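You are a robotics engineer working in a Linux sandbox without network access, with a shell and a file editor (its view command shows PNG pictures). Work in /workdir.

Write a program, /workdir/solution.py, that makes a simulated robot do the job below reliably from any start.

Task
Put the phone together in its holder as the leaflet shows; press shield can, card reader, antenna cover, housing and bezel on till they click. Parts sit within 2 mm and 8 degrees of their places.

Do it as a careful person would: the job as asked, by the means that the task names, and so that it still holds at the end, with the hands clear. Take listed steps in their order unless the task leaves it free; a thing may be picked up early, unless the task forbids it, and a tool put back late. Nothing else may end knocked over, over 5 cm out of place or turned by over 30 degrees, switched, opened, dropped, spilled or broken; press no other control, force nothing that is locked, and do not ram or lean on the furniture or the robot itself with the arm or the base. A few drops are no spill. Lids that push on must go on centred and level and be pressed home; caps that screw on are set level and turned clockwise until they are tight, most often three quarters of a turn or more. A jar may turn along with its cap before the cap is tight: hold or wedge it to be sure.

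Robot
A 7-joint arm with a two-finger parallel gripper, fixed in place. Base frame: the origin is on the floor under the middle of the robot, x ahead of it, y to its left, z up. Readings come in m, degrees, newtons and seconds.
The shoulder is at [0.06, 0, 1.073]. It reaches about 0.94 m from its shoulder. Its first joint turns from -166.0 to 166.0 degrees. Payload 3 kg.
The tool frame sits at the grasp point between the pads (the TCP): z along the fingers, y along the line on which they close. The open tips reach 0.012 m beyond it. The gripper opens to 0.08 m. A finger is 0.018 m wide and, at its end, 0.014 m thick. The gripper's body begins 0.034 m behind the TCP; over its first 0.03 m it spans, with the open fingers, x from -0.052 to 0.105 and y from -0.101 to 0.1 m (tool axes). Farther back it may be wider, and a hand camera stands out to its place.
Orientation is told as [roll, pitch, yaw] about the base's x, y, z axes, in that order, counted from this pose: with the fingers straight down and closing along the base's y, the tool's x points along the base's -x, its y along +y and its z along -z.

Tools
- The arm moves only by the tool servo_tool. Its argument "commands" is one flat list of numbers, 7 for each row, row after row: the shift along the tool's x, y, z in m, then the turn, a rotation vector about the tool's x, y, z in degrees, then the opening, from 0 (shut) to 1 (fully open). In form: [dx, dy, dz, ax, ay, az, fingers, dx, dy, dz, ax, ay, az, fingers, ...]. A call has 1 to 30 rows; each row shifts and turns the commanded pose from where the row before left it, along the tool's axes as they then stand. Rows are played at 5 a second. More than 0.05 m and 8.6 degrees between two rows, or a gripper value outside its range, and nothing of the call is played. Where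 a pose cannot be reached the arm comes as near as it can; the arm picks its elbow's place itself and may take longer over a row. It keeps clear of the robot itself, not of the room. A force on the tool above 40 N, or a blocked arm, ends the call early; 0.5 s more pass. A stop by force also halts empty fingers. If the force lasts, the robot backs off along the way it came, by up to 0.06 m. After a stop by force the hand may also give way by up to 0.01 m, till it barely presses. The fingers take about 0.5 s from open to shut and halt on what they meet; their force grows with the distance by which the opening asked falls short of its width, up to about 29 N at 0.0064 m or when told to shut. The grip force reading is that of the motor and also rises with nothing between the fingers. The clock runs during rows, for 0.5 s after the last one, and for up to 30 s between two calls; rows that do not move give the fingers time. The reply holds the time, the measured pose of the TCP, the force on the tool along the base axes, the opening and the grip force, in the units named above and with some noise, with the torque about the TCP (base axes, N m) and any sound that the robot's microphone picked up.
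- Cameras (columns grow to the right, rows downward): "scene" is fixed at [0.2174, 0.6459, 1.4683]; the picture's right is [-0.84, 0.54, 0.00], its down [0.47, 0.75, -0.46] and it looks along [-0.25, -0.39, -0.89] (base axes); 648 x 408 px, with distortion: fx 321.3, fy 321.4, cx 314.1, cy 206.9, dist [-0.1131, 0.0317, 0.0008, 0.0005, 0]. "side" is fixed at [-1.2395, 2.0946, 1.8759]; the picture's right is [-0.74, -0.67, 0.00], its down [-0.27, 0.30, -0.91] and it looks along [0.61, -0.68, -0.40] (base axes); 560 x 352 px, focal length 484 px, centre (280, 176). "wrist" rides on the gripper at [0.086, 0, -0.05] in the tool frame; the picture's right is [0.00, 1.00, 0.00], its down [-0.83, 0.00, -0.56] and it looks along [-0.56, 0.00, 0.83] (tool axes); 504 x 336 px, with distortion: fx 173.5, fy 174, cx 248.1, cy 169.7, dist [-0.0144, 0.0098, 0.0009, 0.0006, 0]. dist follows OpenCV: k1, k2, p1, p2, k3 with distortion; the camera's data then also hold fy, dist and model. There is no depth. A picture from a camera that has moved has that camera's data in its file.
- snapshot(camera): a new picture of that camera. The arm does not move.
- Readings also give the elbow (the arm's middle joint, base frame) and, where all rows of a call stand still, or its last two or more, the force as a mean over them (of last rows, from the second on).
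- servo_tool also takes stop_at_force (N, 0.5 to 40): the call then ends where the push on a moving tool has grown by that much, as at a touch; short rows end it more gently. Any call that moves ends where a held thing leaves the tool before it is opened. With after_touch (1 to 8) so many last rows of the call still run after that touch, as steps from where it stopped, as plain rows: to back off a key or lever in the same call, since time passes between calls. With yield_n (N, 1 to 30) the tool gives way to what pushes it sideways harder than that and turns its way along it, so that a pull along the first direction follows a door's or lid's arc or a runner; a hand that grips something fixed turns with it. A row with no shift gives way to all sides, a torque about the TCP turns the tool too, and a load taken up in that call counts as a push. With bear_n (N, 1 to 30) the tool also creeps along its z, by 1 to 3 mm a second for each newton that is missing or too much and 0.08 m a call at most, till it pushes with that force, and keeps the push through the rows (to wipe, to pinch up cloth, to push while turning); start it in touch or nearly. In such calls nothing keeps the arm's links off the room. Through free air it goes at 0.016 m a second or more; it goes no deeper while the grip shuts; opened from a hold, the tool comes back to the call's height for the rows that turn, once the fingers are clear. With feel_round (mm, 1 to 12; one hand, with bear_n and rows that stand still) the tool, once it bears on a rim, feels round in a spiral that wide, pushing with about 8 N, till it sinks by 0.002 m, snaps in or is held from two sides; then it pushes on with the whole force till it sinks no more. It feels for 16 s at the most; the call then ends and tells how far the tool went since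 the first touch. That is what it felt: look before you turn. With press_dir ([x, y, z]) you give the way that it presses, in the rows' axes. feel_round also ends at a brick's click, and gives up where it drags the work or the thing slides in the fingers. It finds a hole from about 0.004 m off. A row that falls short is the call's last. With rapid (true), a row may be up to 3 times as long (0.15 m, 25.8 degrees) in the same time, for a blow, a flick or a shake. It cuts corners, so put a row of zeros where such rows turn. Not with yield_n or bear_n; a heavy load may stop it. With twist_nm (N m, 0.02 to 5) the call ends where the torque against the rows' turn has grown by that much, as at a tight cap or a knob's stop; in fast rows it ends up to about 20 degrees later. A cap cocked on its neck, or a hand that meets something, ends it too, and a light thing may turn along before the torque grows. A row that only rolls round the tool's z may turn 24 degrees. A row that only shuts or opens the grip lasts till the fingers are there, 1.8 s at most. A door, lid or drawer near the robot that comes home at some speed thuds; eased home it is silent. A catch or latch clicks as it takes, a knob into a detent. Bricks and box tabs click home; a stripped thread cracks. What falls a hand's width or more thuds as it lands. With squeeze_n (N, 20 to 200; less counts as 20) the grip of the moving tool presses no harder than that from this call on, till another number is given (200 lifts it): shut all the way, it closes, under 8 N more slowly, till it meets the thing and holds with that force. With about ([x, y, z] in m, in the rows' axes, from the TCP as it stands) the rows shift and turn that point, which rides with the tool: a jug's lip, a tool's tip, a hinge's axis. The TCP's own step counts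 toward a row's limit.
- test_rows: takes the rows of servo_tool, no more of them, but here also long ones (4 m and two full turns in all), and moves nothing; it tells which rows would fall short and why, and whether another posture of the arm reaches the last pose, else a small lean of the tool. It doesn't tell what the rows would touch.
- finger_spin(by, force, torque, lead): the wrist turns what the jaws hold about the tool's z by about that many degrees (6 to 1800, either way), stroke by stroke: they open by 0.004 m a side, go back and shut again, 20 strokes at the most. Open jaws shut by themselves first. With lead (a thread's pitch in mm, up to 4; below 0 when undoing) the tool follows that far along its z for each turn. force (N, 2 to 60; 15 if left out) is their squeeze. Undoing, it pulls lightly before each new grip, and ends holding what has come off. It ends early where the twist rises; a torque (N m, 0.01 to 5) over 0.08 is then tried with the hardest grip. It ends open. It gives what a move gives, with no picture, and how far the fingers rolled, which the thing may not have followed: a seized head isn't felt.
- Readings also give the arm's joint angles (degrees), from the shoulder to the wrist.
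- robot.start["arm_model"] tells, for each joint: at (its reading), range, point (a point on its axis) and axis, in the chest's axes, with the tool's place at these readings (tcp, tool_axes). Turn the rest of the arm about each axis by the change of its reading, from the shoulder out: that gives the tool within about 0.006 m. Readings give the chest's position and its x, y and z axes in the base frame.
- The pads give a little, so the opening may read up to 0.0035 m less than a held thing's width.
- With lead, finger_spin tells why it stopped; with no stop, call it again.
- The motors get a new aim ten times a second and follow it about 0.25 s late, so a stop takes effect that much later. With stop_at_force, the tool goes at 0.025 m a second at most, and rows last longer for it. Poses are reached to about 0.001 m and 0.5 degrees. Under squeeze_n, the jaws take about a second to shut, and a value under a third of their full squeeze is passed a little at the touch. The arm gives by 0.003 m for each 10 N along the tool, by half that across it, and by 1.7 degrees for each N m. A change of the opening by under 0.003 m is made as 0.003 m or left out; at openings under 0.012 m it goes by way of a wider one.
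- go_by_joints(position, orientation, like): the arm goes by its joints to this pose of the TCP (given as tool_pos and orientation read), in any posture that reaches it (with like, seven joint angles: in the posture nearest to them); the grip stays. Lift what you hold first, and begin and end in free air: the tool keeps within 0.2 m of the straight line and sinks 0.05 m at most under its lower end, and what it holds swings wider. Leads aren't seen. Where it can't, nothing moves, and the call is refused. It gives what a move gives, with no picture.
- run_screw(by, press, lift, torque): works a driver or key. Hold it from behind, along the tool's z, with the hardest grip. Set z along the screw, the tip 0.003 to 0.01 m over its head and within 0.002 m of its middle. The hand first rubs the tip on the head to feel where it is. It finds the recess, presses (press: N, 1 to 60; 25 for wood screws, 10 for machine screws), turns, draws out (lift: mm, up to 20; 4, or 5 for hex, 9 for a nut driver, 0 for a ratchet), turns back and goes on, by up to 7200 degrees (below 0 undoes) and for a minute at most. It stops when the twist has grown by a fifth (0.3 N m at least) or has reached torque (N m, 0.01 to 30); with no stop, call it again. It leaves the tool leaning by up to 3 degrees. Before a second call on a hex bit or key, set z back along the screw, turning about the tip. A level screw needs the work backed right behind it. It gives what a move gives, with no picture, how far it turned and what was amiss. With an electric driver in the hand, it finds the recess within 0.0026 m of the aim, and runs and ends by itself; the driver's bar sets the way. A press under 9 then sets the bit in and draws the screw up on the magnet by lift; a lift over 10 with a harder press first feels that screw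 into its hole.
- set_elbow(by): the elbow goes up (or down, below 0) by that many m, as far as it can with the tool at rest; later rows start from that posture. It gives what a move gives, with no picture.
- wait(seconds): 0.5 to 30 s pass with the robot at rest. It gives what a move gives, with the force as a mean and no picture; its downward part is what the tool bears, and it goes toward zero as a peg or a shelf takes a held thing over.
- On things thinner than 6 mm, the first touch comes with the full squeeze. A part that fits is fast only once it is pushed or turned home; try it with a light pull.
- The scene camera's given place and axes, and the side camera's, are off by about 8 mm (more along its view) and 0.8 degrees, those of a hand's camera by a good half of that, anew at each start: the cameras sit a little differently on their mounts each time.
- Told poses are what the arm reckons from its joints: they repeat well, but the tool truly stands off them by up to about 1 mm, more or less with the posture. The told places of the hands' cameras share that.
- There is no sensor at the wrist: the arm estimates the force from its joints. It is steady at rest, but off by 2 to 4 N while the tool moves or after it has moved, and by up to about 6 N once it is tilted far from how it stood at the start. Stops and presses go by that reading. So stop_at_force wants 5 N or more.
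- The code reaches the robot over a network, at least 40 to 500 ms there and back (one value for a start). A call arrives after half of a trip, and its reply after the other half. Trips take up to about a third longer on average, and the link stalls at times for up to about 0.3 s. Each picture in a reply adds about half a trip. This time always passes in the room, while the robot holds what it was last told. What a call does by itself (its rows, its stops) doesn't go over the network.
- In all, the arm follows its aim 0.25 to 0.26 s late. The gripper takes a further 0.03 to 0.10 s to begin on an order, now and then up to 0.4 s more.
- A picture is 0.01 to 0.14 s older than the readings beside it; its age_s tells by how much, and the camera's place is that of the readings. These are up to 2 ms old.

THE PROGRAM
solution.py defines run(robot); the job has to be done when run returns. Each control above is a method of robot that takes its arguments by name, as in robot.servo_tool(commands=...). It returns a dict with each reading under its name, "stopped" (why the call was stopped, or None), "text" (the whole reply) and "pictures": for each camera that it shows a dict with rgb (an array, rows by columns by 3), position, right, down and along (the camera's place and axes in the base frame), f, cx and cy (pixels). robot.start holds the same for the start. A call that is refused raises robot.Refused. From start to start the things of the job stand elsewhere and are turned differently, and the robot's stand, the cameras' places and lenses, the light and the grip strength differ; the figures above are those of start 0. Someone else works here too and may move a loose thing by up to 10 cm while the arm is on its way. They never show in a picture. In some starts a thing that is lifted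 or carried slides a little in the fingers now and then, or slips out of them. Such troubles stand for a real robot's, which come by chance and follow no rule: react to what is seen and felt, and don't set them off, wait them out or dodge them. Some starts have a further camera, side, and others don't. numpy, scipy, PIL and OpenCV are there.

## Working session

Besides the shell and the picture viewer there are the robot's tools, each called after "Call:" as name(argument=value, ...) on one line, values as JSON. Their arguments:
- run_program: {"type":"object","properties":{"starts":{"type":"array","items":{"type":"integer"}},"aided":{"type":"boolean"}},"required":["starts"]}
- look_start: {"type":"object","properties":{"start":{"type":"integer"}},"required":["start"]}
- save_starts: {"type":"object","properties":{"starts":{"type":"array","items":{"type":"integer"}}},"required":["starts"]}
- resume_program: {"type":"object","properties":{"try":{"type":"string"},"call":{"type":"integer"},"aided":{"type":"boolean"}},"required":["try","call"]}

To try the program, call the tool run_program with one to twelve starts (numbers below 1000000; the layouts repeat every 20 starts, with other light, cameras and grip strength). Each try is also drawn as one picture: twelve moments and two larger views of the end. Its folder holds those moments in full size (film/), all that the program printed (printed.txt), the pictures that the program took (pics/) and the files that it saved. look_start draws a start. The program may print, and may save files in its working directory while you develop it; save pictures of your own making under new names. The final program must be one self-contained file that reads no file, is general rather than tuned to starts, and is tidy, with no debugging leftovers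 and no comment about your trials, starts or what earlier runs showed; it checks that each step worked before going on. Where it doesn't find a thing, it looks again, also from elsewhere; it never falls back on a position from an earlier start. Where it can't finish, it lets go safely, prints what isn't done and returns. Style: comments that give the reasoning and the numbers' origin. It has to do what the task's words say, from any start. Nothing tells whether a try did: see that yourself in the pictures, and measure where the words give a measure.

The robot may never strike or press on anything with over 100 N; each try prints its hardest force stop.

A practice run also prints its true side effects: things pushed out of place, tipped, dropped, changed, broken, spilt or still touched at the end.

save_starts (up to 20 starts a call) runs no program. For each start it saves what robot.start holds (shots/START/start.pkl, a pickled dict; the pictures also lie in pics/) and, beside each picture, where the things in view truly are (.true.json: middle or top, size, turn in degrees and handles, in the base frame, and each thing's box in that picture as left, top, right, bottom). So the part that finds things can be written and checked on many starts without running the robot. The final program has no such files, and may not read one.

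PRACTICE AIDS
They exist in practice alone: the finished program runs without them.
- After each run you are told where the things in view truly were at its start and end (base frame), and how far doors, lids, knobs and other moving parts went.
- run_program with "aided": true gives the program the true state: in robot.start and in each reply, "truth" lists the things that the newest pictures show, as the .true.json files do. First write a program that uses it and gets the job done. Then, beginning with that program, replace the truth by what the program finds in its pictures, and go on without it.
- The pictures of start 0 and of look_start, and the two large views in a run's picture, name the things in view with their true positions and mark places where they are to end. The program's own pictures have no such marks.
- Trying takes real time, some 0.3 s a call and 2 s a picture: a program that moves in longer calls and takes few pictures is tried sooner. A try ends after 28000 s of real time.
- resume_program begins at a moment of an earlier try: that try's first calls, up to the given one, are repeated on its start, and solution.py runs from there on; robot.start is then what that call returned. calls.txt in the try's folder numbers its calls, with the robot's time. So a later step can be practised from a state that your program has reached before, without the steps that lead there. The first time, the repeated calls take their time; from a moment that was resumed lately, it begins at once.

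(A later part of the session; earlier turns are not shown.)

```bash
cd /workdir && cat src/b_survey.py src/c_arm.py
```

```text
def edges_of(part, first=0):
    """The outline of the part's patches, from this one on, as the part lies."""
    points, directions = outline(part.patches[first:])
    return part.as_it_lies(points), directions @ part.tilted[0].T


def swatches(part):
    """Points spread over the part's patches and the mat round them; their colours and weights."""
    body = part.patches[0]
    patches = (Patch(0, 0, body.width + 5, body.length + 5, body.z, BLUE),) + part.patches
    step = max(0.6, body.length / 40)
    points = lattice(*(np.arange(-n, n + 1) * step for n in (patches[0].width // (2 * step),
                                                             patches[0].length // (2 * step))))
    owner = np.full(len(points), -1)
    for i, patch in enumerate(patches):
        beyond = np.abs(points - (patch.x, patch.y)) - (patch.width / 2, patch.length / 2) + patch.radius
        distance = np.hypot(*np.maximum(beyond, 0).T) + np.minimum(beyond.max(1), 0) - patch.radius
        owner[distance < 0.5] = -1  # blurred with the neighbour
        owner[distance < -0.4] = i
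    points, owner = points[owner >= 0], owner[owner >= 0]
    weights = np.where(owner == 0, 0.5, 1) / np.bincount(owner)[owner]
    return (part.as_it_lies(np.c_[points, [patches[i].z for i in owner]]),
            np.array([patches[i].colour for i in owner], float), weights / weights.sum())


def colour_score(views, swatch, poses):
    """Correlation of seen and known colours, for each pose: blind to shade (a factor) and glare (an offset)."""
    points, known, weights = swatch

    def normed(colours):
        colours = (colours - (weights @ colours).mean(-1)[..., None, None]) * np.sqrt(weights)[:, None]
        return colours / (np.linalg.norm(colours, axis=(-2, -1), keepdims=True) + 1e-9)

    # A blur of 0.4 mm evens out the grilles, whose holes are 1.5 mm apart.
    seen = [view.sample(cv2.GaussianBlur(view.rgb, (0, 0), 0.4 * view.sharpness(poses[0, :3])), placed(points, poses))
            for view in views]
    return (normed(np.array(seen)) * normed(known)).sum((-2, -1)).mean(0)


def overlap(part, pose, other, other_pose):
    """Whether the middle of either part lies within the other, seen from above."""
    return ((np.abs(local(other_pose[:3], pose)[:2]) < part.size / 2 + 3).all()
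            or (np.abs(local(pose[:3], other_pose)[:2]) < other.size / 2 + 3).all())


def summits(values, count, spacing, least):
    """The places of an image's highest values, this far apart at least."""
    for _ in range(count):
        i, j = np.unravel_index(values.argmax(), values.shape)
        if values[i, j] > least:
            yield i, j
        cv2.circle(values, (int(j), int(i)), int(spacing), 0, -1)


class Survey:
    """A stretch of the bench, seen in some views, in which to search for parts."""

    def __init__(self, views, bench, middle, half_size, margin, markings=0):
        self.views, self.bench, self.maps = views, bench, {}
        self.markings = markings  # the edge score that a part's markings must reach
        # A part's middle is sought within the half size; its edges may lie in the margin beyond.
        xs, ys = (np.arange(-half, half + 1.0) for half in np.round(np.add(half_size, margin)))
        points = lattice(xs, ys, [0]).reshape(len(xs), len(ys), 3)
        self.points = placed(points, (*middle[:2], 0, bench.frame[3]))
        self.inside = (np.abs(points[..., :2]) <= half_size).all(-1)
        self.inside &= bench.leaflet_gap(self.points + UP * bench.mat[2]) > 7  # not behind its foot

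    def visible(self, view, points):
        """Which of these points the view shows past the holder."""
        clear = view.shows(points)
        eye, points = local(view.position, self.bench.frame), local(points, self.bench.frame)
        for size, top in ((PLATE, PLATE_TOP), (PHONE, DECK)):
            for z in (points[..., 2:], top):
                passing = points + (eye - points) * (z - points[..., 2:]) / (eye[2] - points[..., 2:])
                clear &= (np.abs(passing[..., :2]) * 2 > size).any(-1) | (points[..., 2] > top)
        return clear

    def blend(self, images, points):
        """The mean of one image of these points from each view; the nearest view has most of the say."""
        total, weights = 0, 1e-3
        for view, image in zip(self.views, images):
            weight = (view.sharpness(points) ** 4 * self.visible(view, points))[..., None]
            total, weights = total + image * weight, weights + weight
        return np.float32(total / weights)

    def edge_map(self, z):
        """The edges at this height: strength times (cos, sin) of twice their angle."""
        def edges(above):
            dx, dy = cv2.Scharr(above, -1, 0, 1) / 32, cv2.Scharr(above, -1, 1, 0) / 32
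            power = (dx * dx + dy * dy).sum(-1, keepdims=True) + 1e-6
            return np.dstack([(dx * dx - dy * dy).sum(-1), 2 * (dx * dy).sum(-1)]) * np.log1p(power ** 0.5 / 4) / power

        if z not in self.maps:
            points = self.points + UP * z
            self.maps[z] = self.blend((edges(view.sample(view.rgb, points)) for view in self.views), points)
        return self.maps[z]

    def changes(self, earlier, known, part):
        """Where this part may have come to lie since earlier views from the same places, but for the known parts."""
        def change(views):
            ratio = np.log(np.divide(*(view.sample(view.rgb, points).clip(0) + 12 for view in views)))
            # What is about a part's size counts, not the grain nor the arm's soft shadow.
            return np.abs(cv2.blur(ratio, (3, 3)) - cv2.blur(ratio, (31, 31))).max(-1, keepdims=True).clip(0, 0.3)

        floor = self.points + UP * self.bench.ground(self.points)[..., None]
        points = floor + UP * 2
        # A part changes the brightness by a fifth or more; unmoved edges leave half of that.
        changed = (self.blend(map(change, zip(self.views, earlier)), points)[..., 0] > 0.2) & self.inside
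        for other, pose in known:
            changed &= (np.abs(local(points, pose)[..., :2]) > other.size / 2 + 4).any(-1)
        share = cv2.GaussianBlur(np.float32(changed), (0, 0), part.radius / 2)
        return [np.r_[floor[place], self.bench.frame[3]] for place in summits(share, 2, part.radius + 6, 0.3)]

    def peaks(self, part, floor, allowed):
        """The few allowed poses on this floor where the part's edges match best."""
        cell = 1 if part.radius < 25 else 2
        left, top, width, height = cv2.boundingRect(np.uint8(allowed[::cell, ::cell]))
        if not width:
            return
        radius = int(part.radius / cell) + 2
        points, directions = (a.reshape(-1, 3) for a in edges_of(part))
        edges = self.edge_map(2 * round((floor + np.median(points[:, 2])) / 2))
        edges = np.pad(cv2.blur(edges, (2 * cell - 1,) * 2)[::cell, ::cell], ((radius,) * 2, (radius,) * 2, (0, 0)))
        edges = edges[top:top + height + 2 * radius, left:left + width + 2 * radius]
        places, allowed = (a[::cell, ::cell][top:top + height, left:left + width] for a in (self.points, allowed))
        best, yaws = np.zeros((2, height, width), np.float32)
        crosswise = np.int_(np.abs(directions[:, 0]) > np.abs(directions[:, 1]))
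        # The step moves the far corner by 1.4 cells.
        for yaw in np.linspace(0, part.period, int(part.period * radius / 80), endpoint=False):
            angle = 2 * (np.arctan2(directions[:, 1], directions[:, 0]) + np.radians(yaw + 90))
            cells = np.round(points @ spin(yaw).T / cell).astype(int) + radius
            kernels = np.zeros((2, 2 * radius + 1, 2 * radius + 1, 2), np.float32)
            np.add.at(kernels, (crosswise, cells[:, 0], cells[:, 1]), np.c_[np.cos(angle), np.sin(angle)])
            # Both the lengthwise and the crosswise edges must show, or every long straight line would match.
            match = allowed * np.prod([cv2.matchTemplate(edges, kernel, cv2.TM_CCORR).clip(0) for kernel in kernels], 0)
            yaws[match > best] = yaw
            best = np.maximum(best, match)
        # No one height suits all edges of a leaning part, so it stands out less.
        for place in summits(best, 4 + int(allowed.sum() / 1200) * bool(part.tilt), 6 / cell, 0):
            yield np.r_[places[place][:2], floor, self.bench.frame[3] + yaws[place]]

    def share(self, view, part, points, pose):
        """How well the view shows the part's top. Seen from under 20 degrees, that would match any line."""
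        eye = local(view.position, pose) - UP * part.height
        facing = eye @ part.tilted[0][:, 2] > 0.35 * np.linalg.norm(eye)
        return facing * self.visible(view, placed(points, pose)).mean() ** 4 * view.sharpness(pose[:3])

    def judge(self, part, pose):
        """The part's best pose near this one, and its likeness there: edge score times colour score."""
        edges, swatch = edges_of(part), swatches(part)
        share = [self.share(view, part, edges[0], pose) for view in self.views]
        views = [self.views[i] for i in np.argsort(share)[::-1][:3] if share[i] > 0.45 * max(share)]
        if not views:
            return pose, 0
        # Edges alone hardly tell a part from itself turned round or a rib's width aside, so the colours lead.
        turns = range(0, part.period, 90 if np.ptp(part.size) < 5 else 180)
        tries = pose + lattice(*[np.arange(-3, 4)] * 2, [0], turns)
        tries = pose, tries[colour_score(views, swatch, tries).argmax()]
        poses, sharp = zip(*(fit_edges(views, edges, pose, 1.2, np.degrees(2.5 / part.radius)) for pose in tries))
        likeness, pose = max(zip(sharp * colour_score(views, swatch, np.array(poses)), poses), key=lambda fit: fit[0])
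        dbg('marks', part, part.seat and edge_score(views[0], edges_of(part, 1), pose[None])[0])
        if part.seat and edge_score(views[0], edges_of(part, 1), pose[None]) < self.markings:
            return pose, 0
        return pose, likeness

    def sightings(self, parts, anywhere=False):
        """Where these parts may lie, on the mat or anywhere: (likeness, part, pose), the best first."""
        bench, step = self.bench, MAT_THICKNESS / 2
        levels = np.round((bench.ground(self.points) - bench.mat[2]) / step)
        sightings = []
        for level, part in itertools.product(np.unique(levels) if anywhere else [0], parts):
            near = np.ones((int(2 * part.radius) if part.tilt else 5,) * 2)
            allowed = cv2.dilate(np.float32(levels == level), near) * self.inside
            if part.tilt:  # it needs something higher to lean on
                allowed *= cv2.dilate(np.float32(levels > level), near)
            for peak in self.peaks(part, bench.mat[2] + level * step, allowed):
                pose, likeness = self.judge(part, peak)
                # Of two looks that fit about as well, the level one is the likelier, if it can be.
                sightings.append((likeness * (0.75 if part.tilt else 1 if bench.bears(part, pose) else 0.6), part, pose))
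        return sorted((sighting for sighting in sightings if not bench.taken(*sighting[1:])), key=lambda sighting: -sighting[0])


# ---------------------------------------------------------------- the arm
TIPS = 12.1  # the fingertips lie this far beyond the TCP
SEATED = 0.8  # touches repeat to 0.5 mm


class Trouble(Exception):
    """A step went otherwise than planned: time to look again."""


def attitude(heading, lean=0):
    """The tool's axes: the camera faces the heading, and a lean raises the camera's side."""
    return spin(heading) @ DOWN @ Rotation.from_euler("y", lean, degrees=True).as_matrix()


class Arm:
    """Moves are reckoned from the measured pose, so each makes up for the last one's lag."""

    def __init__(self, robot):
        self.robot, start = robot, robot.start
        self.shoulder = 1000 * (start["chest position"] + start["arm_model"]["point"][1] @ np.array(start["chest axes"]))
        self.opening, self.snapped = 80, False
        self.read(start)

    def read(self, reply):
        self.tcp = np.array(reply["tool_pos"]) * 1000
        self.axes = Rotation.from_euler("xyz", reply["orientation"], degrees=True).as_matrix() @ DOWN
        self.heading = self.unwound(self.tcp, np.degrees(np.arctan2(-self.axes[0, 1], self.axes[1, 1])))
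        self.lean = np.degrees(np.arcsin(self.axes[2, 0]))
        self.width = reply["grip_width"] * 1000
        self.push = reply["wrist_force"][2]
        self.snapped |= "snap" in reply["text"].partition("heard:")[2].partition("\n")[0]

    def bearing(self, point):
        x, y = point[:2] - self.shoulder[:2]
        return np.degrees(np.arctan2(y, x))

    def unwound(self, tcp, heading):
        """The heading, counted the way that the last joint can turn (-119 to 209 off the bearing)."""
        middle = self.bearing(tcp) + 45
        return middle + wrap(heading - middle)

    def turnable(self, tcp, heading):
        """The nearest heading within that joint's range; at its ends the elbow helps out."""
        return np.clip(self.unwound(tcp, heading), self.bearing(tcp) - 118, self.bearing(tcp) + 200)

    def reaches(self, tcp, heading, lean=0):
        """The wrist lies 207 behind the TCP and 88 nearer; upper arm and forearm span 719."""
        along, out = attitude(heading, lean)[:, 2], tcp - self.shoulder
        across = out - along * (out @ along)
        wrist = out - 207 * along - 88 * across / np.linalg.norm(across)
        return np.linalg.norm(wrist) < 708 and abs(wrap(self.turnable(tcp, heading) - heading)) < 0.01

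    def play(self, rows, **options):
        """Plays rows of shift (mm) and turn; whether they ended at a touch that was asked for."""
        for first in range(0, len(rows), 30):
            commands = [float(value) for row in rows[first:first + 30]
                        for value in (*np.divide(row[:3], 1000), *row[3:], np.clip(self.opening / 80, 0, 1))]
            try:
                reply = self.robot.servo_tool(commands=commands, **options)
            except self.robot.Refused as refusal:
                raise Trouble(refusal) from refusal
            self.read(reply)
            # A folded arm is so stiff that even a slow touch can end at the 40 N stop.
            if "stop_at_force" in options and re.search("as was asked|passed its limit", reply["stopped"] or ""):
                return True
            if reply["stopped"] or "out of reach" in reply["text"]:
                raise Trouble(reply["stopped"] or "the arm fell short")
        return False

    def move(self, tcp, heading=None, lean=0, step=40):
        """Straight to this place; without a heading the tool does not turn."""
        turn = np.zeros(2) if heading is None else np.array([self.unwound(tcp, heading) - self.heading, lean - self.lean])
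        count = int(max(np.linalg.norm(tcp - self.tcp) / step, np.abs(turn).sum() / 7.5)) + 1
        rows, axes = [], self.axes
        for share in np.arange(1, count + 1) / count:
            aim = axes if heading is None else attitude(*((self.heading, self.lean) + share * turn))
            rows.append([*(tcp - self.tcp) @ axes / count, *Rotation.from_matrix(axes.T @ aim).as_rotvec(degrees=True)])
            axes = aim
        self.play(rows + [[0] * 6])

    def rise(self, by, step=4):
        self.move(self.tcp + UP * by, step=step)

    def touch(self, expected, beyond=3, force=5):
        """Down till the tool touches, slowly near the TCP height expected; by how much it is higher."""
        high = np.inf
        while True:
            fast = max(0, int((self.tcp[2] - expected - 4) / 2))
            slow = max(1, int((self.tcp[2] - expected + beyond - 2 * fast) / 0.5))
            steps = [2] * fast + [0.5] * slow
            stopped = self.play([[*-step * self.axes[2], 0, 0, 0] for step in steps], stop_at_force=force)
            high, before = self.tcp[2] - expected, high
            dbg('touch', high, before)
            # The force reading can drift by 5 N in free air, so a stop elsewhere counts only if the tool gets no farther.
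            if abs(high) < SEATED or before - high < 0.4 or (high < 0 and not stopped):
                return high

    def grip(self, opening):
        """20 N is the least squeeze there is, and plenty for parts of a few grams."""
        self.opening = opening
        self.play([[0] * 6] * 3, squeeze_n=20)

    def drag(self, path, **options):
        """From a touch, bear down 1 mm more (2 to 3 N) and slide what lies under the fingers along these offsets."""
        steps = np.diff([np.zeros(3), *(path - UP), path[-1] - UP], axis=0)
        self.play([[*step @ self.axes, 0, 0, 0] for step in steps], **options)
        self.rise(7)

    def press(self):
        """From a touch, press ever harder till something snaps or the arm's own 40 N stop is met.

        Arm and work give about 0.5 mm per newton, and a snap can trip that stop too.
        """
        sunk = 0
        with suppress(Trouble):
            while not self.snapped and sunk < 24:
                sunk += 1.5
                self.play([[*-0.5 * self.axes[2], 0, 0, 0]] * 3 + [[0] * 6])
        dbg('press', sunk, self.push, self.snapped)
        self.rise(sunk + 4)

    def view(self, mount):
        return HandView(self.robot.snapshot(camera="wrist")["pictures"]["wrist"], self.tcp, self.axes, mount)
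```

```bash
cd /workdir && cat src/d_plan.py
```

```text
# ---------------------------------------------------------------- planning
def rim(x0, x1, y0, y1, z, step):
    """Points round a rectangle that lies across the tool."""
    points = lattice(np.linspace(x0, x1, int((x1 - x0) / step) + 2), np.linspace(y0, y1, int((y1 - y0) / step) + 2), [z])
    return points[np.isin(points[:, 0], (x0, x1)) | np.isin(points[:, 1], (y0, y1))]


# One finger, from its pad outward: 18 wide, 14 thick at the tip and 16 at 18 mm above it.
FINGER = np.concatenate([lattice(np.linspace(-9, 9, 7), np.linspace(0, 14, 6), [TIPS]),
                         *(rim(-9, 9, 0, 14 + up / 9, TIPS - up, 3) for up in (4, 8, 13, 17, 30, 44))])
BODY = np.concatenate([rim(-52, 45, -101, 101, -34, 10), rim(45, 105, -35, 35, -34, 10)])
TURNS = np.array(sorted(range(-180, 180, 30), key=abs))  # all round, the least first
HOOK_LEAN, BACK_LEAN = 36, -20  # the steepest leans either way: the gripper's body is then 10 mm above the mat


@dataclass(frozen=True)
class Grip:
    part: Part
    turn: float  # the heading, counted from the part's yaw: 0 and 180 close along its y
    shift: float  # of the fingers from the part's middle, along the heading
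    lean: float
    gap: float  # between each open finger and the part

    @property
    def span(self):
        """The part's extent along the line on which the fingers close."""
        return self.part.size @ np.abs(spin(self.turn)[:2, 1])

    @property
    def opening(self):
        return self.span + 2 * self.gap

    @property
    def top(self):
        """How high the part stands where the pads meet it; of a leaning part, on the lower side."""
        width, length, height = self.part.tilted[1] / (2, 2, 1)
        edge = self.part.as_it_lies(rim(-width, width, -length, length, height, 2)) @ spin(self.turn)
        _, across, z = edge[np.abs(edge[:, 0] - self.shift) < 9].T
        return min(z[out > out.max(initial=0) - 2].max(initial=0) for out in (across, -across))

    def tool(self, pose):
        """TCP and heading with the fingers' lowest edge level with the part's underside."""
        heading = pose[3] + self.turn
        axes = attitude(heading, self.lean)
        # Leaning fingers hold with their low corner, so that goes near the part's middle.
        pad, corner = (axes @ (x * np.sign(self.lean), 0, TIPS) for x in (-7, -9))
        return pose[:3] + spin(heading)[:, 0] * self.shift - (pad[0], pad[1], corner[2]), heading


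class Bench:
    """Where everything stands, and where that leaves room for the hand."""

    def __init__(self, arm, mat):
        self.arm = arm
        self.mat = mat  # its y points away from the robot
        self.frame = mat.copy()  # the phone frame's middle and yaw, at the mat's height
        self.leaflet = np.r_[placed((0, 140, -MAT_THICKNESS), mat), mat[3]]  # as near as it can stand
        self.loose = {}  # by name: the part, the way up that it lies, and its pose
        self.fitted = []

    def set_frame(self, frame):
        self.frame = frame
        self.mat = np.r_[frame[:3], self.mat[3] + wrap(frame[3] - self.mat[3], 180)]

    def seat(self, part):
        return np.r_[placed(np.add(part.seat, DECK * UP), self.frame), self.frame[3]]

    def leaflet_gap(self, points, half_width=LEAFLET_HALF_WIDTH):
        x, y, z = np.moveaxis(local(points, self.leaflet), -1, 0)
        lean = np.radians(LEAFLET_LEAN)
        return np.maximum(z * np.sin(lean) - y * np.cos(lean), np.abs(x) - half_width)

    def on_mat(self, part, pose):
        """Whether it lies flat on the bare mat."""
        return pose[2] == self.mat[2] and not part.tilt

    def taken(self, part, pose):
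        """Whether a loose part is known to lie there already."""
        return any(overlap(part, pose, other, where) and (part.tilt or abs(pose[2] - where[2]) < 3)
                   for other, where in self.loose.values())

    def bears(self, part, pose):
        """Whether the part could lie level there: its middle borne, its rim (less 2 mm of doubt) cutting into nothing."""
        width, length = np.maximum(part.size / 2 - 2, 0.5)
        ground = self.ground(placed([(0, 0, 0), *rim(-width, width, -length, length, 0, 4)], pose), part.name)
        return np.abs([ground[0] - pose[2], ground.max() - pose[2]]).max() < 4

    def in_place(self, part, pose):
        """Whether this pose is the part's place, within the task's limits and what a picture may be off."""
        seat = self.seat(part)
        return np.linalg.norm(pose[:2] - seat[:2]) < 2.5 and abs(wrap(pose[3] - seat[3], part.period)) < 8

    def covers(self, part, other):
        return part.clicks and overlap(part, self.seat(part), other, self.seat(other))

    def known(self):
        """All parts whose whereabouts are known, with their poses."""
        return [*self.loose.values(), *((part, self.seat(part)) for part in self.fitted)]

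    def uncovered(self):
        """The fitted parts that just lie in their pockets, with nothing over them yet."""
        return [part for part in self.fitted if not any(self.covers(other, part) for other in self.fitted)]

    def boxes(self, but=None):
        """What stands on the mat, but for the named part: pose, size and height of each."""
        fixed = [((0, 0, 0), PLATE, PLATE_TOP), ((0, 0, 0), PHONE, DECK), *((*box, DECK + RIBS) for box in RIBBED)]
        fixed += [((0, 0, 0), size, STOPS_TOP) for size in STOPS] + [(place, *GUIDES[1:]) for place in GUIDES[0]]
        # Only a part's first marking can stand higher than its body.
        fixed += [(np.add(part.seat, (patch.x, patch.y, DECK)), (patch.width, patch.length), patch.z)
                  for part in self.fitted for patch in part.patches[:2]]
        return ([(np.r_[placed(place, self.frame), self.frame[3]], size, height) for place, size, height in fixed]
                + [(pose, part.size, part.height) for part, pose in self.loose.values() if part.name != but])

    def ground(self, points, but=None):
        """The top of what stands at these places, but for the named part."""
        return np.max([np.where((np.abs(local(points, pose)[..., :2]) * 2 < size).all(-1),
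                                pose[2] + height, self.mat[2] - MAT_THICKNESS)
                       for pose, size, height in self.boxes(but) + [(self.mat, MAT, 0)]], 0)

    def under_fingers(self, tcp, heading, part, span=0, opening=0):
        """The highest thing, other than the part, under the fingertips as they close from the opening to the span."""
        swept = lattice(np.linspace(-9.5, 9.5, 8), np.linspace(span / 2, opening / 2 + 14.5, 10), [0])
        return self.ground(tcp + np.r_[swept, -swept] @ spin(heading).T, part.name).max()

    def room(self, points, part):
        """For each point, the gap to the nearest thing other than this part."""
        boxes = self.boxes(part.name)
        if points[:, 2].min() < self.mat[2] - 0.1:  # down at the table, the mat is in the way too
            boxes.append((self.mat, MAT, 0))
        # The leaflet's place may be 10 mm off, so only a quarter of the last 13 mm before it counts.
        gaps = [np.maximum(self.leaflet_gap(points) - 10, self.leaflet_gap(points) / 4)]
        for pose, size, height in boxes:
            own = local(points, pose)
            beyond = np.c_[np.abs(own[:, :2]) - np.divide(size, 2), own[:, 2] - height]
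            gaps.append(np.linalg.norm(np.maximum(beyond, 0), axis=1) + np.minimum(beyond.max(1), 0))
        return np.min(gaps, 0)

    def clearance(self, tcp, heading, lean, opening, part):
        """The hand's least gap to anything at this pose; below 0 where the arm cannot get there."""
        if not self.arm.reaches(tcp, heading, lean):
            return -99
        finger = FINGER + (0, opening / 2, 0)
        hand = tcp + np.concatenate([BODY, finger, finger * (1, -1, 1)]) @ attitude(heading, lean).T
        return min(self.room(hand, part).min(), hand[:len(BODY), 2].min() - self.mat[2])

    def open_spot(self, tcp):
        """The nearest place at this height where the upright hand can turn freely."""
        # The body's corners sweep a circle of 114 mm.
        rearward = spin(self.leaflet[3])[:, 1]
        while self.leaflet_gap(tcp + UP * 34 + rearward * 114, np.inf) < 15:
            tcp = tcp - rearward * 3
        while not self.arm.reaches(tcp, self.arm.bearing(tcp)):
            tcp = tcp - spin(self.arm.bearing(tcp))[:, 0] * 3
        return tcp

    def grip_room(self, grip, pose):
        """The hand's least gap to anything else, with the fingers open and on the part."""
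        tcp, heading = grip.tool(pose)
        if not self.on_mat(grip.part, pose):  # there the fingers may stand on whatever leaves them 1.5 mm to hold
            tcp = tcp + UP * (grip.top - 0.5)
        room = self.clearance(tcp, heading, grip.lean, grip.opening, grip.part)
        return min(room, self.clearance(tcp, heading, grip.lean, grip.span, grip.part)) if room > 1 else room

    def rank(self, grip, pose):
        """How well the grip suits what comes next, a turn over or the seat: low is good, None not at all."""
        part = grip.part
        if not self.on_mat(part, pose) or wrap(grip.turn - 90 * (1 - part.axis), 180):
            return None
        if not part.seat:  # so low that it outweighs the cost of the lean
            return -10 if (grip.lean, grip.shift) == (HOOK_LEAN, *part.shifts) else None
        shift = round(spin(grip.turn)[1 - part.axis, 0]) * grip.shift
        if grip.lean or shift not in part.shifts or not self.arm.reaches(*grip.tool(self.seat(part))):
            return None
        return part.shifts.index(shift)

    def best_grip(self, part, pose, failed=()):
        """The best grip and the pose (one of the part's look-alikes) that it counts from, or None.

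        Best is one that leads straight into the seat; then square-on, upright, centred and
        roomy. A grip askew turns the part as it closes, which will do for putting it aside.
        """
        options = []
        for turn, lean, gap in itertools.product(range(0, 360, 15), (0, 12, -12, BACK_LEAN, 24, 30, HOOK_LEAN), (4, 2)):
            # Of a leaning part's sides, only those across its axis still stand upright.
            askew = abs(wrap(turn - 90 * (1 - part.axis), 180 if part.tilt else 90))
            # With the finger's middle over the part's end, half of the pad still holds; 4 mm of it will do at a pinch.
            end = 5 if askew > 15 else part.size[turn // 90 % 2] / 2 - part.patches[0].radius
            shifts = (0, end / 2, end, *part.shifts) + (() if askew or lean else (end + 2.5, end + 5))
            for shift in {*shifts, *np.negative(shifts)}:
                grip = Grip(part, turn, shift, lean, gap)
                if grip.opening > 80 or grip in failed:
                    continue
                rank = self.rank(grip, pose)
                cost = (8 + 4 * abs(shift) / end if rank is None else rank) + askew / 4 + abs(lean) / 5 + 4 - gap
                for quarter in range(0, 360, part.period):
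                    turning = abs(self.arm.unwound(pose, pose[3] + quarter + turn) - self.arm.heading)
                    options.append((cost + turning / 200, grip, pose + (0, 0, 0, quarter)))
        best, choice = np.inf, None
        for cost, grip, alike in sorted(options, key=lambda option: option[0]):
            if cost >= best:
                break
            room = self.grip_room(grip, alike)
            cost += 3 * max(0, 3.5 - room)
            if room > 1 and cost < best:
                best, choice = cost, (grip, alike)
        return choice

    def free_pose(self, grip):
        """Where the held part can be put down on the mat so as to be gripped well from there."""
        part, radius = grip.part, grip.part.radius
        spots = lattice(*(np.arange(-half + radius + 10, half - radius - 9, 8) for half in np.divide(MAT, 2)), [0])
        spots = placed(spots, self.mat)
        # A finger and its gaps need 25 mm all round; with that much, nearer is better.
        merit = np.minimum(self.room(spots, part), radius + 25) - np.linalg.norm(spots - self.arm.tcp, axis=1) / 50
        merit -= [np.linalg.norm(self.open_spot(spot) - spot) for spot in spots]
        poses = [np.r_[spots[i], self.arm.heading - grip.turn + turn] for i in np.argsort(-merit)[::5] for turn in TURNS]
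        regrips = [Grip(part, turn, shift, 0 if part.seat else HOOK_LEAN, 4)
                   for turn in range(0, 360, 90) for shift in {part.shifts[0], -part.shifts[0]}]

        def suits(pose):
            return any(self.rank(regrip, pose) is not None and self.grip_room(regrip, pose) > 3.5 for regrip in regrips)

        roomy = (pose for pose in poses if self.grip_room(grip, pose) > 3)
        first = next(roomy, poses[0])
        return next(filter(suits, itertools.chain([first], roomy)), first)

    def over_seat(self, part):
        """TCP and heading with shut fingers on the seated part, as far as can be off anything taller beside it."""
        seat, arm = self.seat(part), self.arm
        heading = min(seat[3] + 90 * (1 - part.axis) + np.array([0, 180]),
                      key=lambda heading: (not arm.reaches(seat[:3], heading), abs(arm.unwound(seat, heading) - arm.heading)))
        spots = placed(sorted(lattice(*[(0, 4, -4)] * 2, [part.height + SPRING * part.clicks]), key=np.linalg.norm), seat)
        tops = [max(spot[2], self.under_fingers(spot, heading, part)) for spot in spots]
        return np.r_[spots[np.round(tops, 1).argmin(), :2], min(tops) + TIPS], heading

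    def onto(self, part, pose):
        """TCP, heading and lean with shut fingers on the part's top; None where they have no room."""
        for lean, shift, turn in itertools.product((0, 24, HOOK_LEAN), (0, 5, -5, 9, -9), TURNS):
            tcp, heading = Grip(part, self.arm.heading + turn - pose[3], shift, lean, 0).tool(pose)
            if self.clearance(tcp + UP * part.height, heading, lean, 0, part) > 1:
                return tcp + UP * part.height, heading, lean
        return None

    def way_out(self, part, pose, tcp, heading, lean):
        """The shift that slides the part, with these fingers on it, to where it has the most room; or None."""
        width, length = part.size / 2
        sides, merits = placed(rim(-width, width, -length, length, 2, 4), pose), {}
        for distance, turn in itertools.product((12, 24, 36, 48), TURNS):
            shift = spin(self.mat[3] + turn)[:, 0] * distance
            gaps = [self.room(sides + share * shift, part).min() for share in np.linspace(0, 1, 5)]
            if (min(gaps) > min(gaps[0], 2) - 0.5
                    and self.ground(sides + shift, part.name).min() >= min(pose[2], self.mat[2])
                    and all(self.clearance(tcp + share * shift, heading, lean, 0, part) > 0.5 for share in (0.3, 0.6, 1))):
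                # A finger and its gaps need 22 mm; with that much, shorter is better.
                cramped = np.linalg.norm(self.open_spot(tcp + shift) - tcp - shift)
                merits[tuple(shift)] = min(gaps[-1], 22) - distance / 8 - cramped / 4
        return np.array(max(merits, key=merits.get)) if merits else None

    def hook_path(self, grip):
        """TCPs, heading and lean that draw a part, hanging aslant from the fingers, over an end of the mat.

        The part is held at the fingers' forward corner, 7 mm ahead of the TCP. That corner goes
        in an arc about the part's free end, which the edge holds back 7 mm below the mat's top.
        """
        part = grip.part
        radius = part.size[1] / 2 + grip.shift - 0.5
        # Leaning back spares the part some of its swivel, but a short part would not reach down to the edge.
        lean = BACK_LEAN if radius > 16 else 0
        angles = np.radians(np.arange(30, 121, 15) - lean)
        lowest = 2 - 16 * np.sin(np.radians(lean))  # the rear corner passes over the mat
        arc = np.c_[radius * np.cos(angles), 0 * angles, np.maximum(lowest, radius * np.sin(angles) - 7)]
        # It starts with a run-up, as the edge may be a little off.
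        arc = np.r_[[arc[0] + (6, 0, 0)], arc] - attitude(0, lean) @ (-7, 0, TIPS)
        edges = [np.r_[placed((end * MAT[0] / 2, y, 0), self.mat), self.mat[3] + 90 - 90 * end]
                 for end in (1, -1) for y in range(-75, 61, 15)]
        swept = rim(-radius / 3, 20, -grip.span / 2, grip.span / 2, 0, 4)

        def merit(edge):
            room = min(self.clearance(tcp, edge[3], lean, grip.span, part) for tcp in placed(arc, edge))
            return min(room, self.room(placed(swept, edge), part).min(), 6) - np.linalg.norm(edge[:3] - self.arm.tcp) / 200

        edge = max(edges, key=merit)
        return placed(arc, edge), edge[3], lean
```

```bash
cd /workdir && sed -n 1,290p src/e_job.py
```

```text
# ---------------------------------------------------------------- the job
CRUISE = 63  # the TCP above the mat: the fingertips then pass 7 mm over the finished phone
LIKELY, SURE = 0.5, 0.9  # likenesses: bare mat stays under 0.3, upright parts seen close pass 1.2
EMPTY = 1.5  # empty fingers read 0, the thinnest part 3
SPRING = 1.3  # a part that clicks rests this much higher till it is pressed
CHAMFER = 2.1  # on a pocket's chamfer a part stands 1.3 mm to this high, on the ribs higher
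# The chamfers catch a part from 1.2 mm off, so the search for a pocket takes steps of that size.
SEARCH = sorted(lattice(*[np.arange(-1, 2)] * 2) * 1.2, key=np.linalg.norm)[:5]
SPIRAL = np.array([spin(angle)[:, 0] * angle / 288 for angle in range(0, 721, 30)])  # two turns, out to 2.5 mm


class Job:
    def __init__(self, robot):
        self.robot, self.arm = robot, Arm(robot)
        self.mount = np.zeros(6)
        self.bench = None
        self.off_plate = None  # the frame's pose less that of the holder's plate
        self.held = None  # the grip, while there is a part in it
        self.lead = 0  # how far the held part's underside lies under the fingertips
        self.rejected = Counter()  # how often each part has failed the check since it was put in
        self.earlier = {}  # for each set of stations, its first views and the parts known then
        self.start_afresh()

    def start_afresh(self):
        """Forgets what was learnt while a part was being sought and gripped."""
        self.spill = None  # where it slipped out of the fingers
        self.sought = False  # whether the bench was surveyed for it
        self.misses = 0  # how often in vain
        self.looked = []  # where it was sought close up
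        self.failed = set()  # grips that met something else

    # ------------------------------------------------------------ getting about
    def travel(self, tcp, heading, lean=0):
        """Up, over everything and round to this heading; the hand turns only where it has room."""
        arm, bench = self.arm, self.bench
        tcp = np.r_[tcp[:2], max(tcp[2], self.cruise())]
        self.lift()
        start, end = bench.open_spot(arm.tcp), bench.open_spot(tcp)
        if np.linalg.norm(start - arm.tcp) > 2:
            arm.move(start)
        # A leaning hand that turned would swing the whole wrist about, so it turns upright.
        if abs(arm.lean) > 2:
            arm.move(start, arm.heading)
        arm.move(end, heading)
        if lean:
            arm.move(end, heading, lean)
        if np.linalg.norm(tcp - end) > 0:
            arm.move(tcp)

    def cruise(self):
        """The TCP's height for getting about; a part that fell may stand up over the holder."""
        return self.bench.mat[2] + CRUISE + self.lead + (0 if self.spill is None else 15)

    def lift(self):
        by = self.cruise() - self.arm.tcp[2]
        if by > 3:
            self.arm.rise(by, 10)

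    def vantage(self, point, heading, height=CRUISE, back=86):
        """The TCP and heading nearest to those with the point this far behind the TCP."""
        heading = self.arm.turnable(point, heading)
        wish = np.r_[point[:2], self.bench.mat[2] + height] + spin(heading)[:, 0] * back
        tcp = self.bench.open_spot(wish)
        return tcp, self.arm.turnable(tcp, heading), np.linalg.norm(tcp - wish)

    def look(self, point, heading, height=CRUISE, back=86):
        """A picture of the point; with back at 86 the camera is straight above it."""
        self.travel(*self.vantage(point, heading, height, back)[:2])
        return self.arm.view(self.mount)

    def probe(self, tcp, heading, lean=0, doubt=3):
        """Shut fingers feel for a surface that they should meet at this TCP; by how much it is higher."""
        self.arm.opening = 0
        self.travel(tcp, heading, lean)
        self.arm.move(tcp + UP * (min(doubt, 10) + 7))
        return self.arm.touch(tcp[2], beyond=doubt)

    # ------------------------------------------------------------ getting to know the bench
    def find_bench(self):
        """The mat from afar, then the holder and the leaflet from above."""
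        arm = self.arm
        views = [View(self.robot.start["pictures"][name]) for name in ("scene", "wrist")]
        mat, fit = find_mat(views)
        dbg('mat', mat, fit)
        # A mat in full view scores about 1; otherwise the hand camera sweeps round the robot.
        for bearing in arm.bearing(arm.tcp) + np.array([0, -45, -90, 45, 90]):
            if fit > 0.6:
                break
            arm.move(np.r_[arm.shoulder[:2] + 450 * spin(bearing)[:2, 0], arm.tcp[2]], bearing)
            views.append(arm.view(self.mount))
            mat, fit = find_mat(views)
        if fit <= 0.6:
            raise Trouble("the mat is nowhere to be seen")
        mat[3] = arm.bearing(mat) - 90 + wrap(mat[3] - arm.bearing(mat) + 90, 180)
        bench = self.bench = Bench(arm, mat)
        # Across at the present height first: the leaflet stands 265 tall.
        tcp, heading, _ = self.vantage(placed((0, -120, 0), mat), mat[3] + 90, 230)
        arm.move(np.r_[tcp[:2], max(tcp[2], arm.tcp[2])], heading)
        views = [self.look(placed((x, y, 0), mat), mat[3] + 90, 230) for x, y in ((0, -120), (0, -40))]
        edges = outline(HOLDER, 20)
        fits = [climb(lambda poses: edge_score(views[0], edges, poses), mat + (0, 0, 0, turn), (30, 30, 25, 6), (3, 3, 5, 1))
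                for turn in (0, 180)]
        dbg('holder', fits)
        bench.set_frame(max(fits, key=lambda fit: fit[1])[0])
        bench.leaflet = find_leaflet(views, bench.mat)[0]
        return views

    def calibrate_camera(self, overviews):
        """The gold dots from four sides give the camera's mount, a touch gives their height."""
        bench = self.bench
        ahead, middle = bench.mat[3] + 90, placed(GOLD_DOTS.mean(0), bench.frame)
        views = []
        for turns in ((-90, 0, 90, 180), (135, 45, -45)):
            views += [self.look(middle, ahead + turn, back=back) for turn in turns for back in (0, 64)]
            mount, frame, good = max((calibrate(views, self.mount, bench.frame + (0, 0, 0, turn)) for turn in (0, 180)),
                                     key=lambda fit: fit[2])
            if good >= 12:
                break
        else:
            raise Trouble("the frame's gold dots do not show")
        middle = placed(GOLD_DOTS.mean(0), frame)
        bench.set_frame(frame)
        # The empty battery pocket is bare deck; the pictures' guess of its height is good to 10 mm.
        self.arm.opening = 0
        self.travel(middle, ahead + 90)
        self.arm.touch(middle[2] + TIPS, beyond=20)
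        self.arm.rise(5)
        self.arm.touch(self.arm.tcp[2] - 5, beyond=20)
        frame[2] = self.arm.tcp[2] - TIPS - DECK
        self.mount, frame, good = calibrate(views, mount, frame)
        views = [view.remount(self.mount) for view in overviews + views]
        # The dots look alike from either end, but their middle lies 9 mm off that of the plate and the mat.
        turned = np.r_[placed(2 * GOLD_DOTS.mean(0) * (1, 1, 0), frame), frame[3] + 180]
        dbg('round', self, [outline_score(views, HOLDER[:2], pose[None]) for pose in (frame, turned)])
        frame = max(frame, turned, key=lambda pose: outline_score(views, HOLDER[:2], pose[None]))
        bench.set_frame(frame)
        bench.leaflet, fit = find_leaflet(overviews, bench.mat)
        self.off_plate = frame - self.plate()
        dbg('cal', self, good, fit)

    def plate(self):
        """The pose of the holder's plate, whose dark outline shows against the mat whatever is on the frame."""
        bench = self.bench
        ahead = min(bench.mat[3] + np.array([0, 180]), key=lambda heading: abs(wrap(heading - self.arm.heading)))
        views = [self.look(bench.frame, ahead + turn, 90) for turn in (0, 180)]
        return climb(lambda poses: outline_score(views, HOLDER[1:2], poses), bench.frame, (10, 10, 0, 3), (1, 1, 1, 0.6))[0]

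    def follow_holder(self):
        """The mat is loose, and turning or sliding a part can shift it by a few mm with all that is on it."""
        bench = self.bench
        shift = self.plate() + self.off_plate - bench.frame
        bench.set_frame(bench.frame + shift)
        bench.loose = {name: (part, pose + shift) for name, (part, pose) in bench.loose.items()}
        dbg('follow', self, shift)

    # ------------------------------------------------------------ finding a part
    def survey(self):
        """Looks all over the bench, and notes the parts that lie upright on the mat.

        Gives the survey, the first views from the same places, and the parts known then or now.
        """
        bench, xs = self.bench, (-180, -70, 70, 180)
        stations = ([(x, -130, 90, 90) for x in xs] + [(x, -30, 90, 90) for x in xs[::-1]]
                    + [(-15, -40, 0, 78), (15, 40, 180, 78)] + [(x, 130, 270, 90) for x in xs])
        dx, dy = ((0, 0), (30, 25), (-30, -25))[self.misses % 3]  # if need be, again from elsewhere
        self.sought = bool(self.earlier)
        views = [self.look(placed((x + dx, y + dy, 0), bench.mat), bench.mat[3] + turn, height)
                 for x, y, turn, height in stations]
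        survey = Survey(views, bench, bench.mat, np.divide(MAT, 2) + (80, 50), 10)
        bench.loose.clear()
        # Best likenesses are dealt first. A faint part shows up once the others are accounted for.
        for _ in range(2):
            for likeness, part, pose in survey.sightings([p for p in PARTS if p not in bench.fitted and p.name not in bench.loose]):
                if likeness > LIKELY and part.name not in bench.loose and not bench.taken(part, pose):
                    bench.loose[part.name] = part, pose
                    dbg('found', part, pose, likeness)
        dbg('survey', self)
        earlier, known = self.earlier.setdefault((dx, dy), (views, bench.known()))
        return survey, earlier, known + bench.known()

    def close_up(self, part, pose, heading):
        """A survey of the place from as nearly above it, and as near this heading, as there is room for."""
        back = 86 - max(0, part.radius - 12)  # the picture ends 20 mm behind the spot under the camera
        turn = min(TURNS, key=lambda turn: self.vantage(pose, heading + turn, back=back)[2] + abs(turn) / 6)
        # From so near, markings score 1.5 or more, a plain underside 0.7 at most.
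        return Survey([self.look(pose, heading + turn, back=back)], self.bench, pose, (12, 12), part.radius + 2, markings=1)

    def inspect(self, part, look, pose):
        """A close look where the part seemed to lie in this way; if it is there, it is noted anew."""
        bench, close_ups = self.bench, []
        bench.loose.pop(part.name, None)
        plan = bench.best_grip(look, pose, self.failed)
        # Seen from the heading of the grip, what is left of the camera's errors cancels.
        heading = plan[0].tool(plan[1])[1] if plan else self.arm.heading
        expected = bench.on_mat(look, pose) and not self.sought
        marked = [part] if expected else [look for look in part.looks if look.seat]
        for turn in (0, 90):
            close_ups.append(self.close_up(part, pose, heading + turn))
            for name, (other, was) in bench.loose.items():
                if np.linalg.norm(was[:2] - pose[:2]) < part.radius + other.radius + 30:
                    now, likeness = close_ups[-1].judge(other, was)
                    bench.loose[name] = other, now if likeness > SURE else was
            sightings = close_ups[-1].sightings(marked, not expected)
            if sightings and sightings[0][0] > SURE:
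                break
        else:
            sightings = [sighting for view in close_ups for sighting in view.sightings(part.looks, True)]
        likeness, look, pose = max(sightings, key=lambda sighting: sighting[0], default=(0, look, pose))
        dbg('found', look, pose, likeness)
        dbg('inspect', self, look, pose, likeness)
        # A touch tells a part from a print or a shadow, and gives its height. There is no call for it
        # where the part lies as expected, and one that plainly leans would only slide off.
        real = likeness > SURE and look.seat
        spared = real and (not self.failed if look.tilt else expected and bench.on_mat(look, pose))
        way = likeness > LIKELY and not spared and bench.onto(look, pose)
        if way:
            high = self.probe(*way, doubt=look.height + 5)
            real = pose[2] + look.height + high > bench.under_fingers(*way[:2], part) + 0.9
            dbg('feel', self, high, pose[2] + look.height + high - bench.under_fingers(*way[:2], part))
            if bench.on_mat(look, pose) and look.height > look.size[1]:  # on its long side, or taller still on its end
                look = replace(look, patches=(replace(look.patches[0], z=look.height + high),))
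            elif not look.tilt and (high > 1.5 or not bench.on_mat(look, pose)):
                pose = pose + (0, 0, high, 0)
        if real:
            bench.loose[part.name] = look, pose
        return real

    def locate(self, part):
        """The part, the way up that it lies, and its pose."""
        bench = self.bench
        if part.name in bench.loose and self.inspect(part, *bench.loose[part.name]):
            return bench.loose[part.name]
        survey, earlier, known = self.survey()
        if part.name in bench.loose and self.inspect(part, *bench.loose[part.name]):
            return bench.loose[part.name]
        for pose in survey.changes(earlier, known, part):
            dbg('try', self, part, pose, -1)
            if self.inspect(part, part, pose):
                return bench.loose[part.name]

        def promise(sighting):
            """A part lands near where it fell, markings seldom mislead, and a place that led nowhere is less likely."""
            likeness, look, pose = sighting
            fell_here = self.spill is not None and np.linalg.norm(pose[:2] - self.spill[:2]) < part.radius + 45
            in_vain = sum(np.linalg.norm(pose[:2] - place) < 10 for place in self.looked)
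            return likeness + 0.5 * fell_here + 0.3 * bool(look.seat) - 0.25 * in_vain

        # It may lie where another part lay or lies. The holder is full of look-alikes, so they get only half of the looks.
        tried, looks = {False: [], True: []}, [look for look in part.looks if look.seat or not look.tilt]
        for _, look, pose in sorted(survey.sightings(looks, True), key=promise, reverse=True):
            places = tried[pose[2] > bench.mat[2]]
            if len(places) < 6 and all(np.linalg.norm(pose[:2] - place) > 10 for place in places):
                places.append(pose[:2])
                self.looked.append(pose[:2])
                dbg('try', self, look, pose, _)
                if self.inspect(part, look, pose):
                    return bench.loose[part.name]
        self.misses += 1
        raise Trouble("it is nowhere to be seen")

    # ------------------------------------------------------------ handling a part
    def pick(self, grip, pose):
        arm, bench, part = self.arm, self.bench, grip.part
        tcp, heading = grip.tool(pose)
        on_mat = bench.on_mat(part, pose)
        # Off the mat, the fingertips must not sink into a pocket, or they would close on its ribs.
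        lowest = -1.5 if on_mat else max(0, bench.under_fingers(tcp, heading, part, grip.span, grip.opening) - pose[2])
        self.lift()
        arm.opening = grip.opening
        self.travel(tcp, heading, grip.lean)
        arm.move(tcp + UP * (max(PLATE_TOP, part.height) + 6), heading, grip.lean)
        arm.move(arm.tcp - UP * 4, step=2)
        high = max(lowest, arm.touch(tcp[2] + max(0, lowest), beyond=2) + max(0, lowest))
        dbg('pick', self, grip, pose, high, tcp)
        del bench.loose[part.name]
        if high > (2 if on_mat else grip.top - 1.5):
            self.failed.add(grip)
            raise Trouble("a finger met something beside it")
        floor = tcp[2] + high
        # Only a part that is bound for its seat, or to be turned over, has to stick out under the fingertips.
        lead = 0.5 if bench.rank(grip, pose) is None else max(0.5, part.tip)
        # The joints lag by about 0.5 mm; a second step the same way makes up for the first one's lag.
        for above in (5, 2, 0):
            arm.move(np.r_[tcp[:2], floor + lead + above], step=4)
        arm.grip(0)
        dbg('grip', self, arm.width, arm.tcp[2] - floor, arm.tcp - tcp)
        if arm.width < EMPTY:
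            if not on_mat:
                self.failed.add(grip)
            raise Trouble("the fingers are empty")
```

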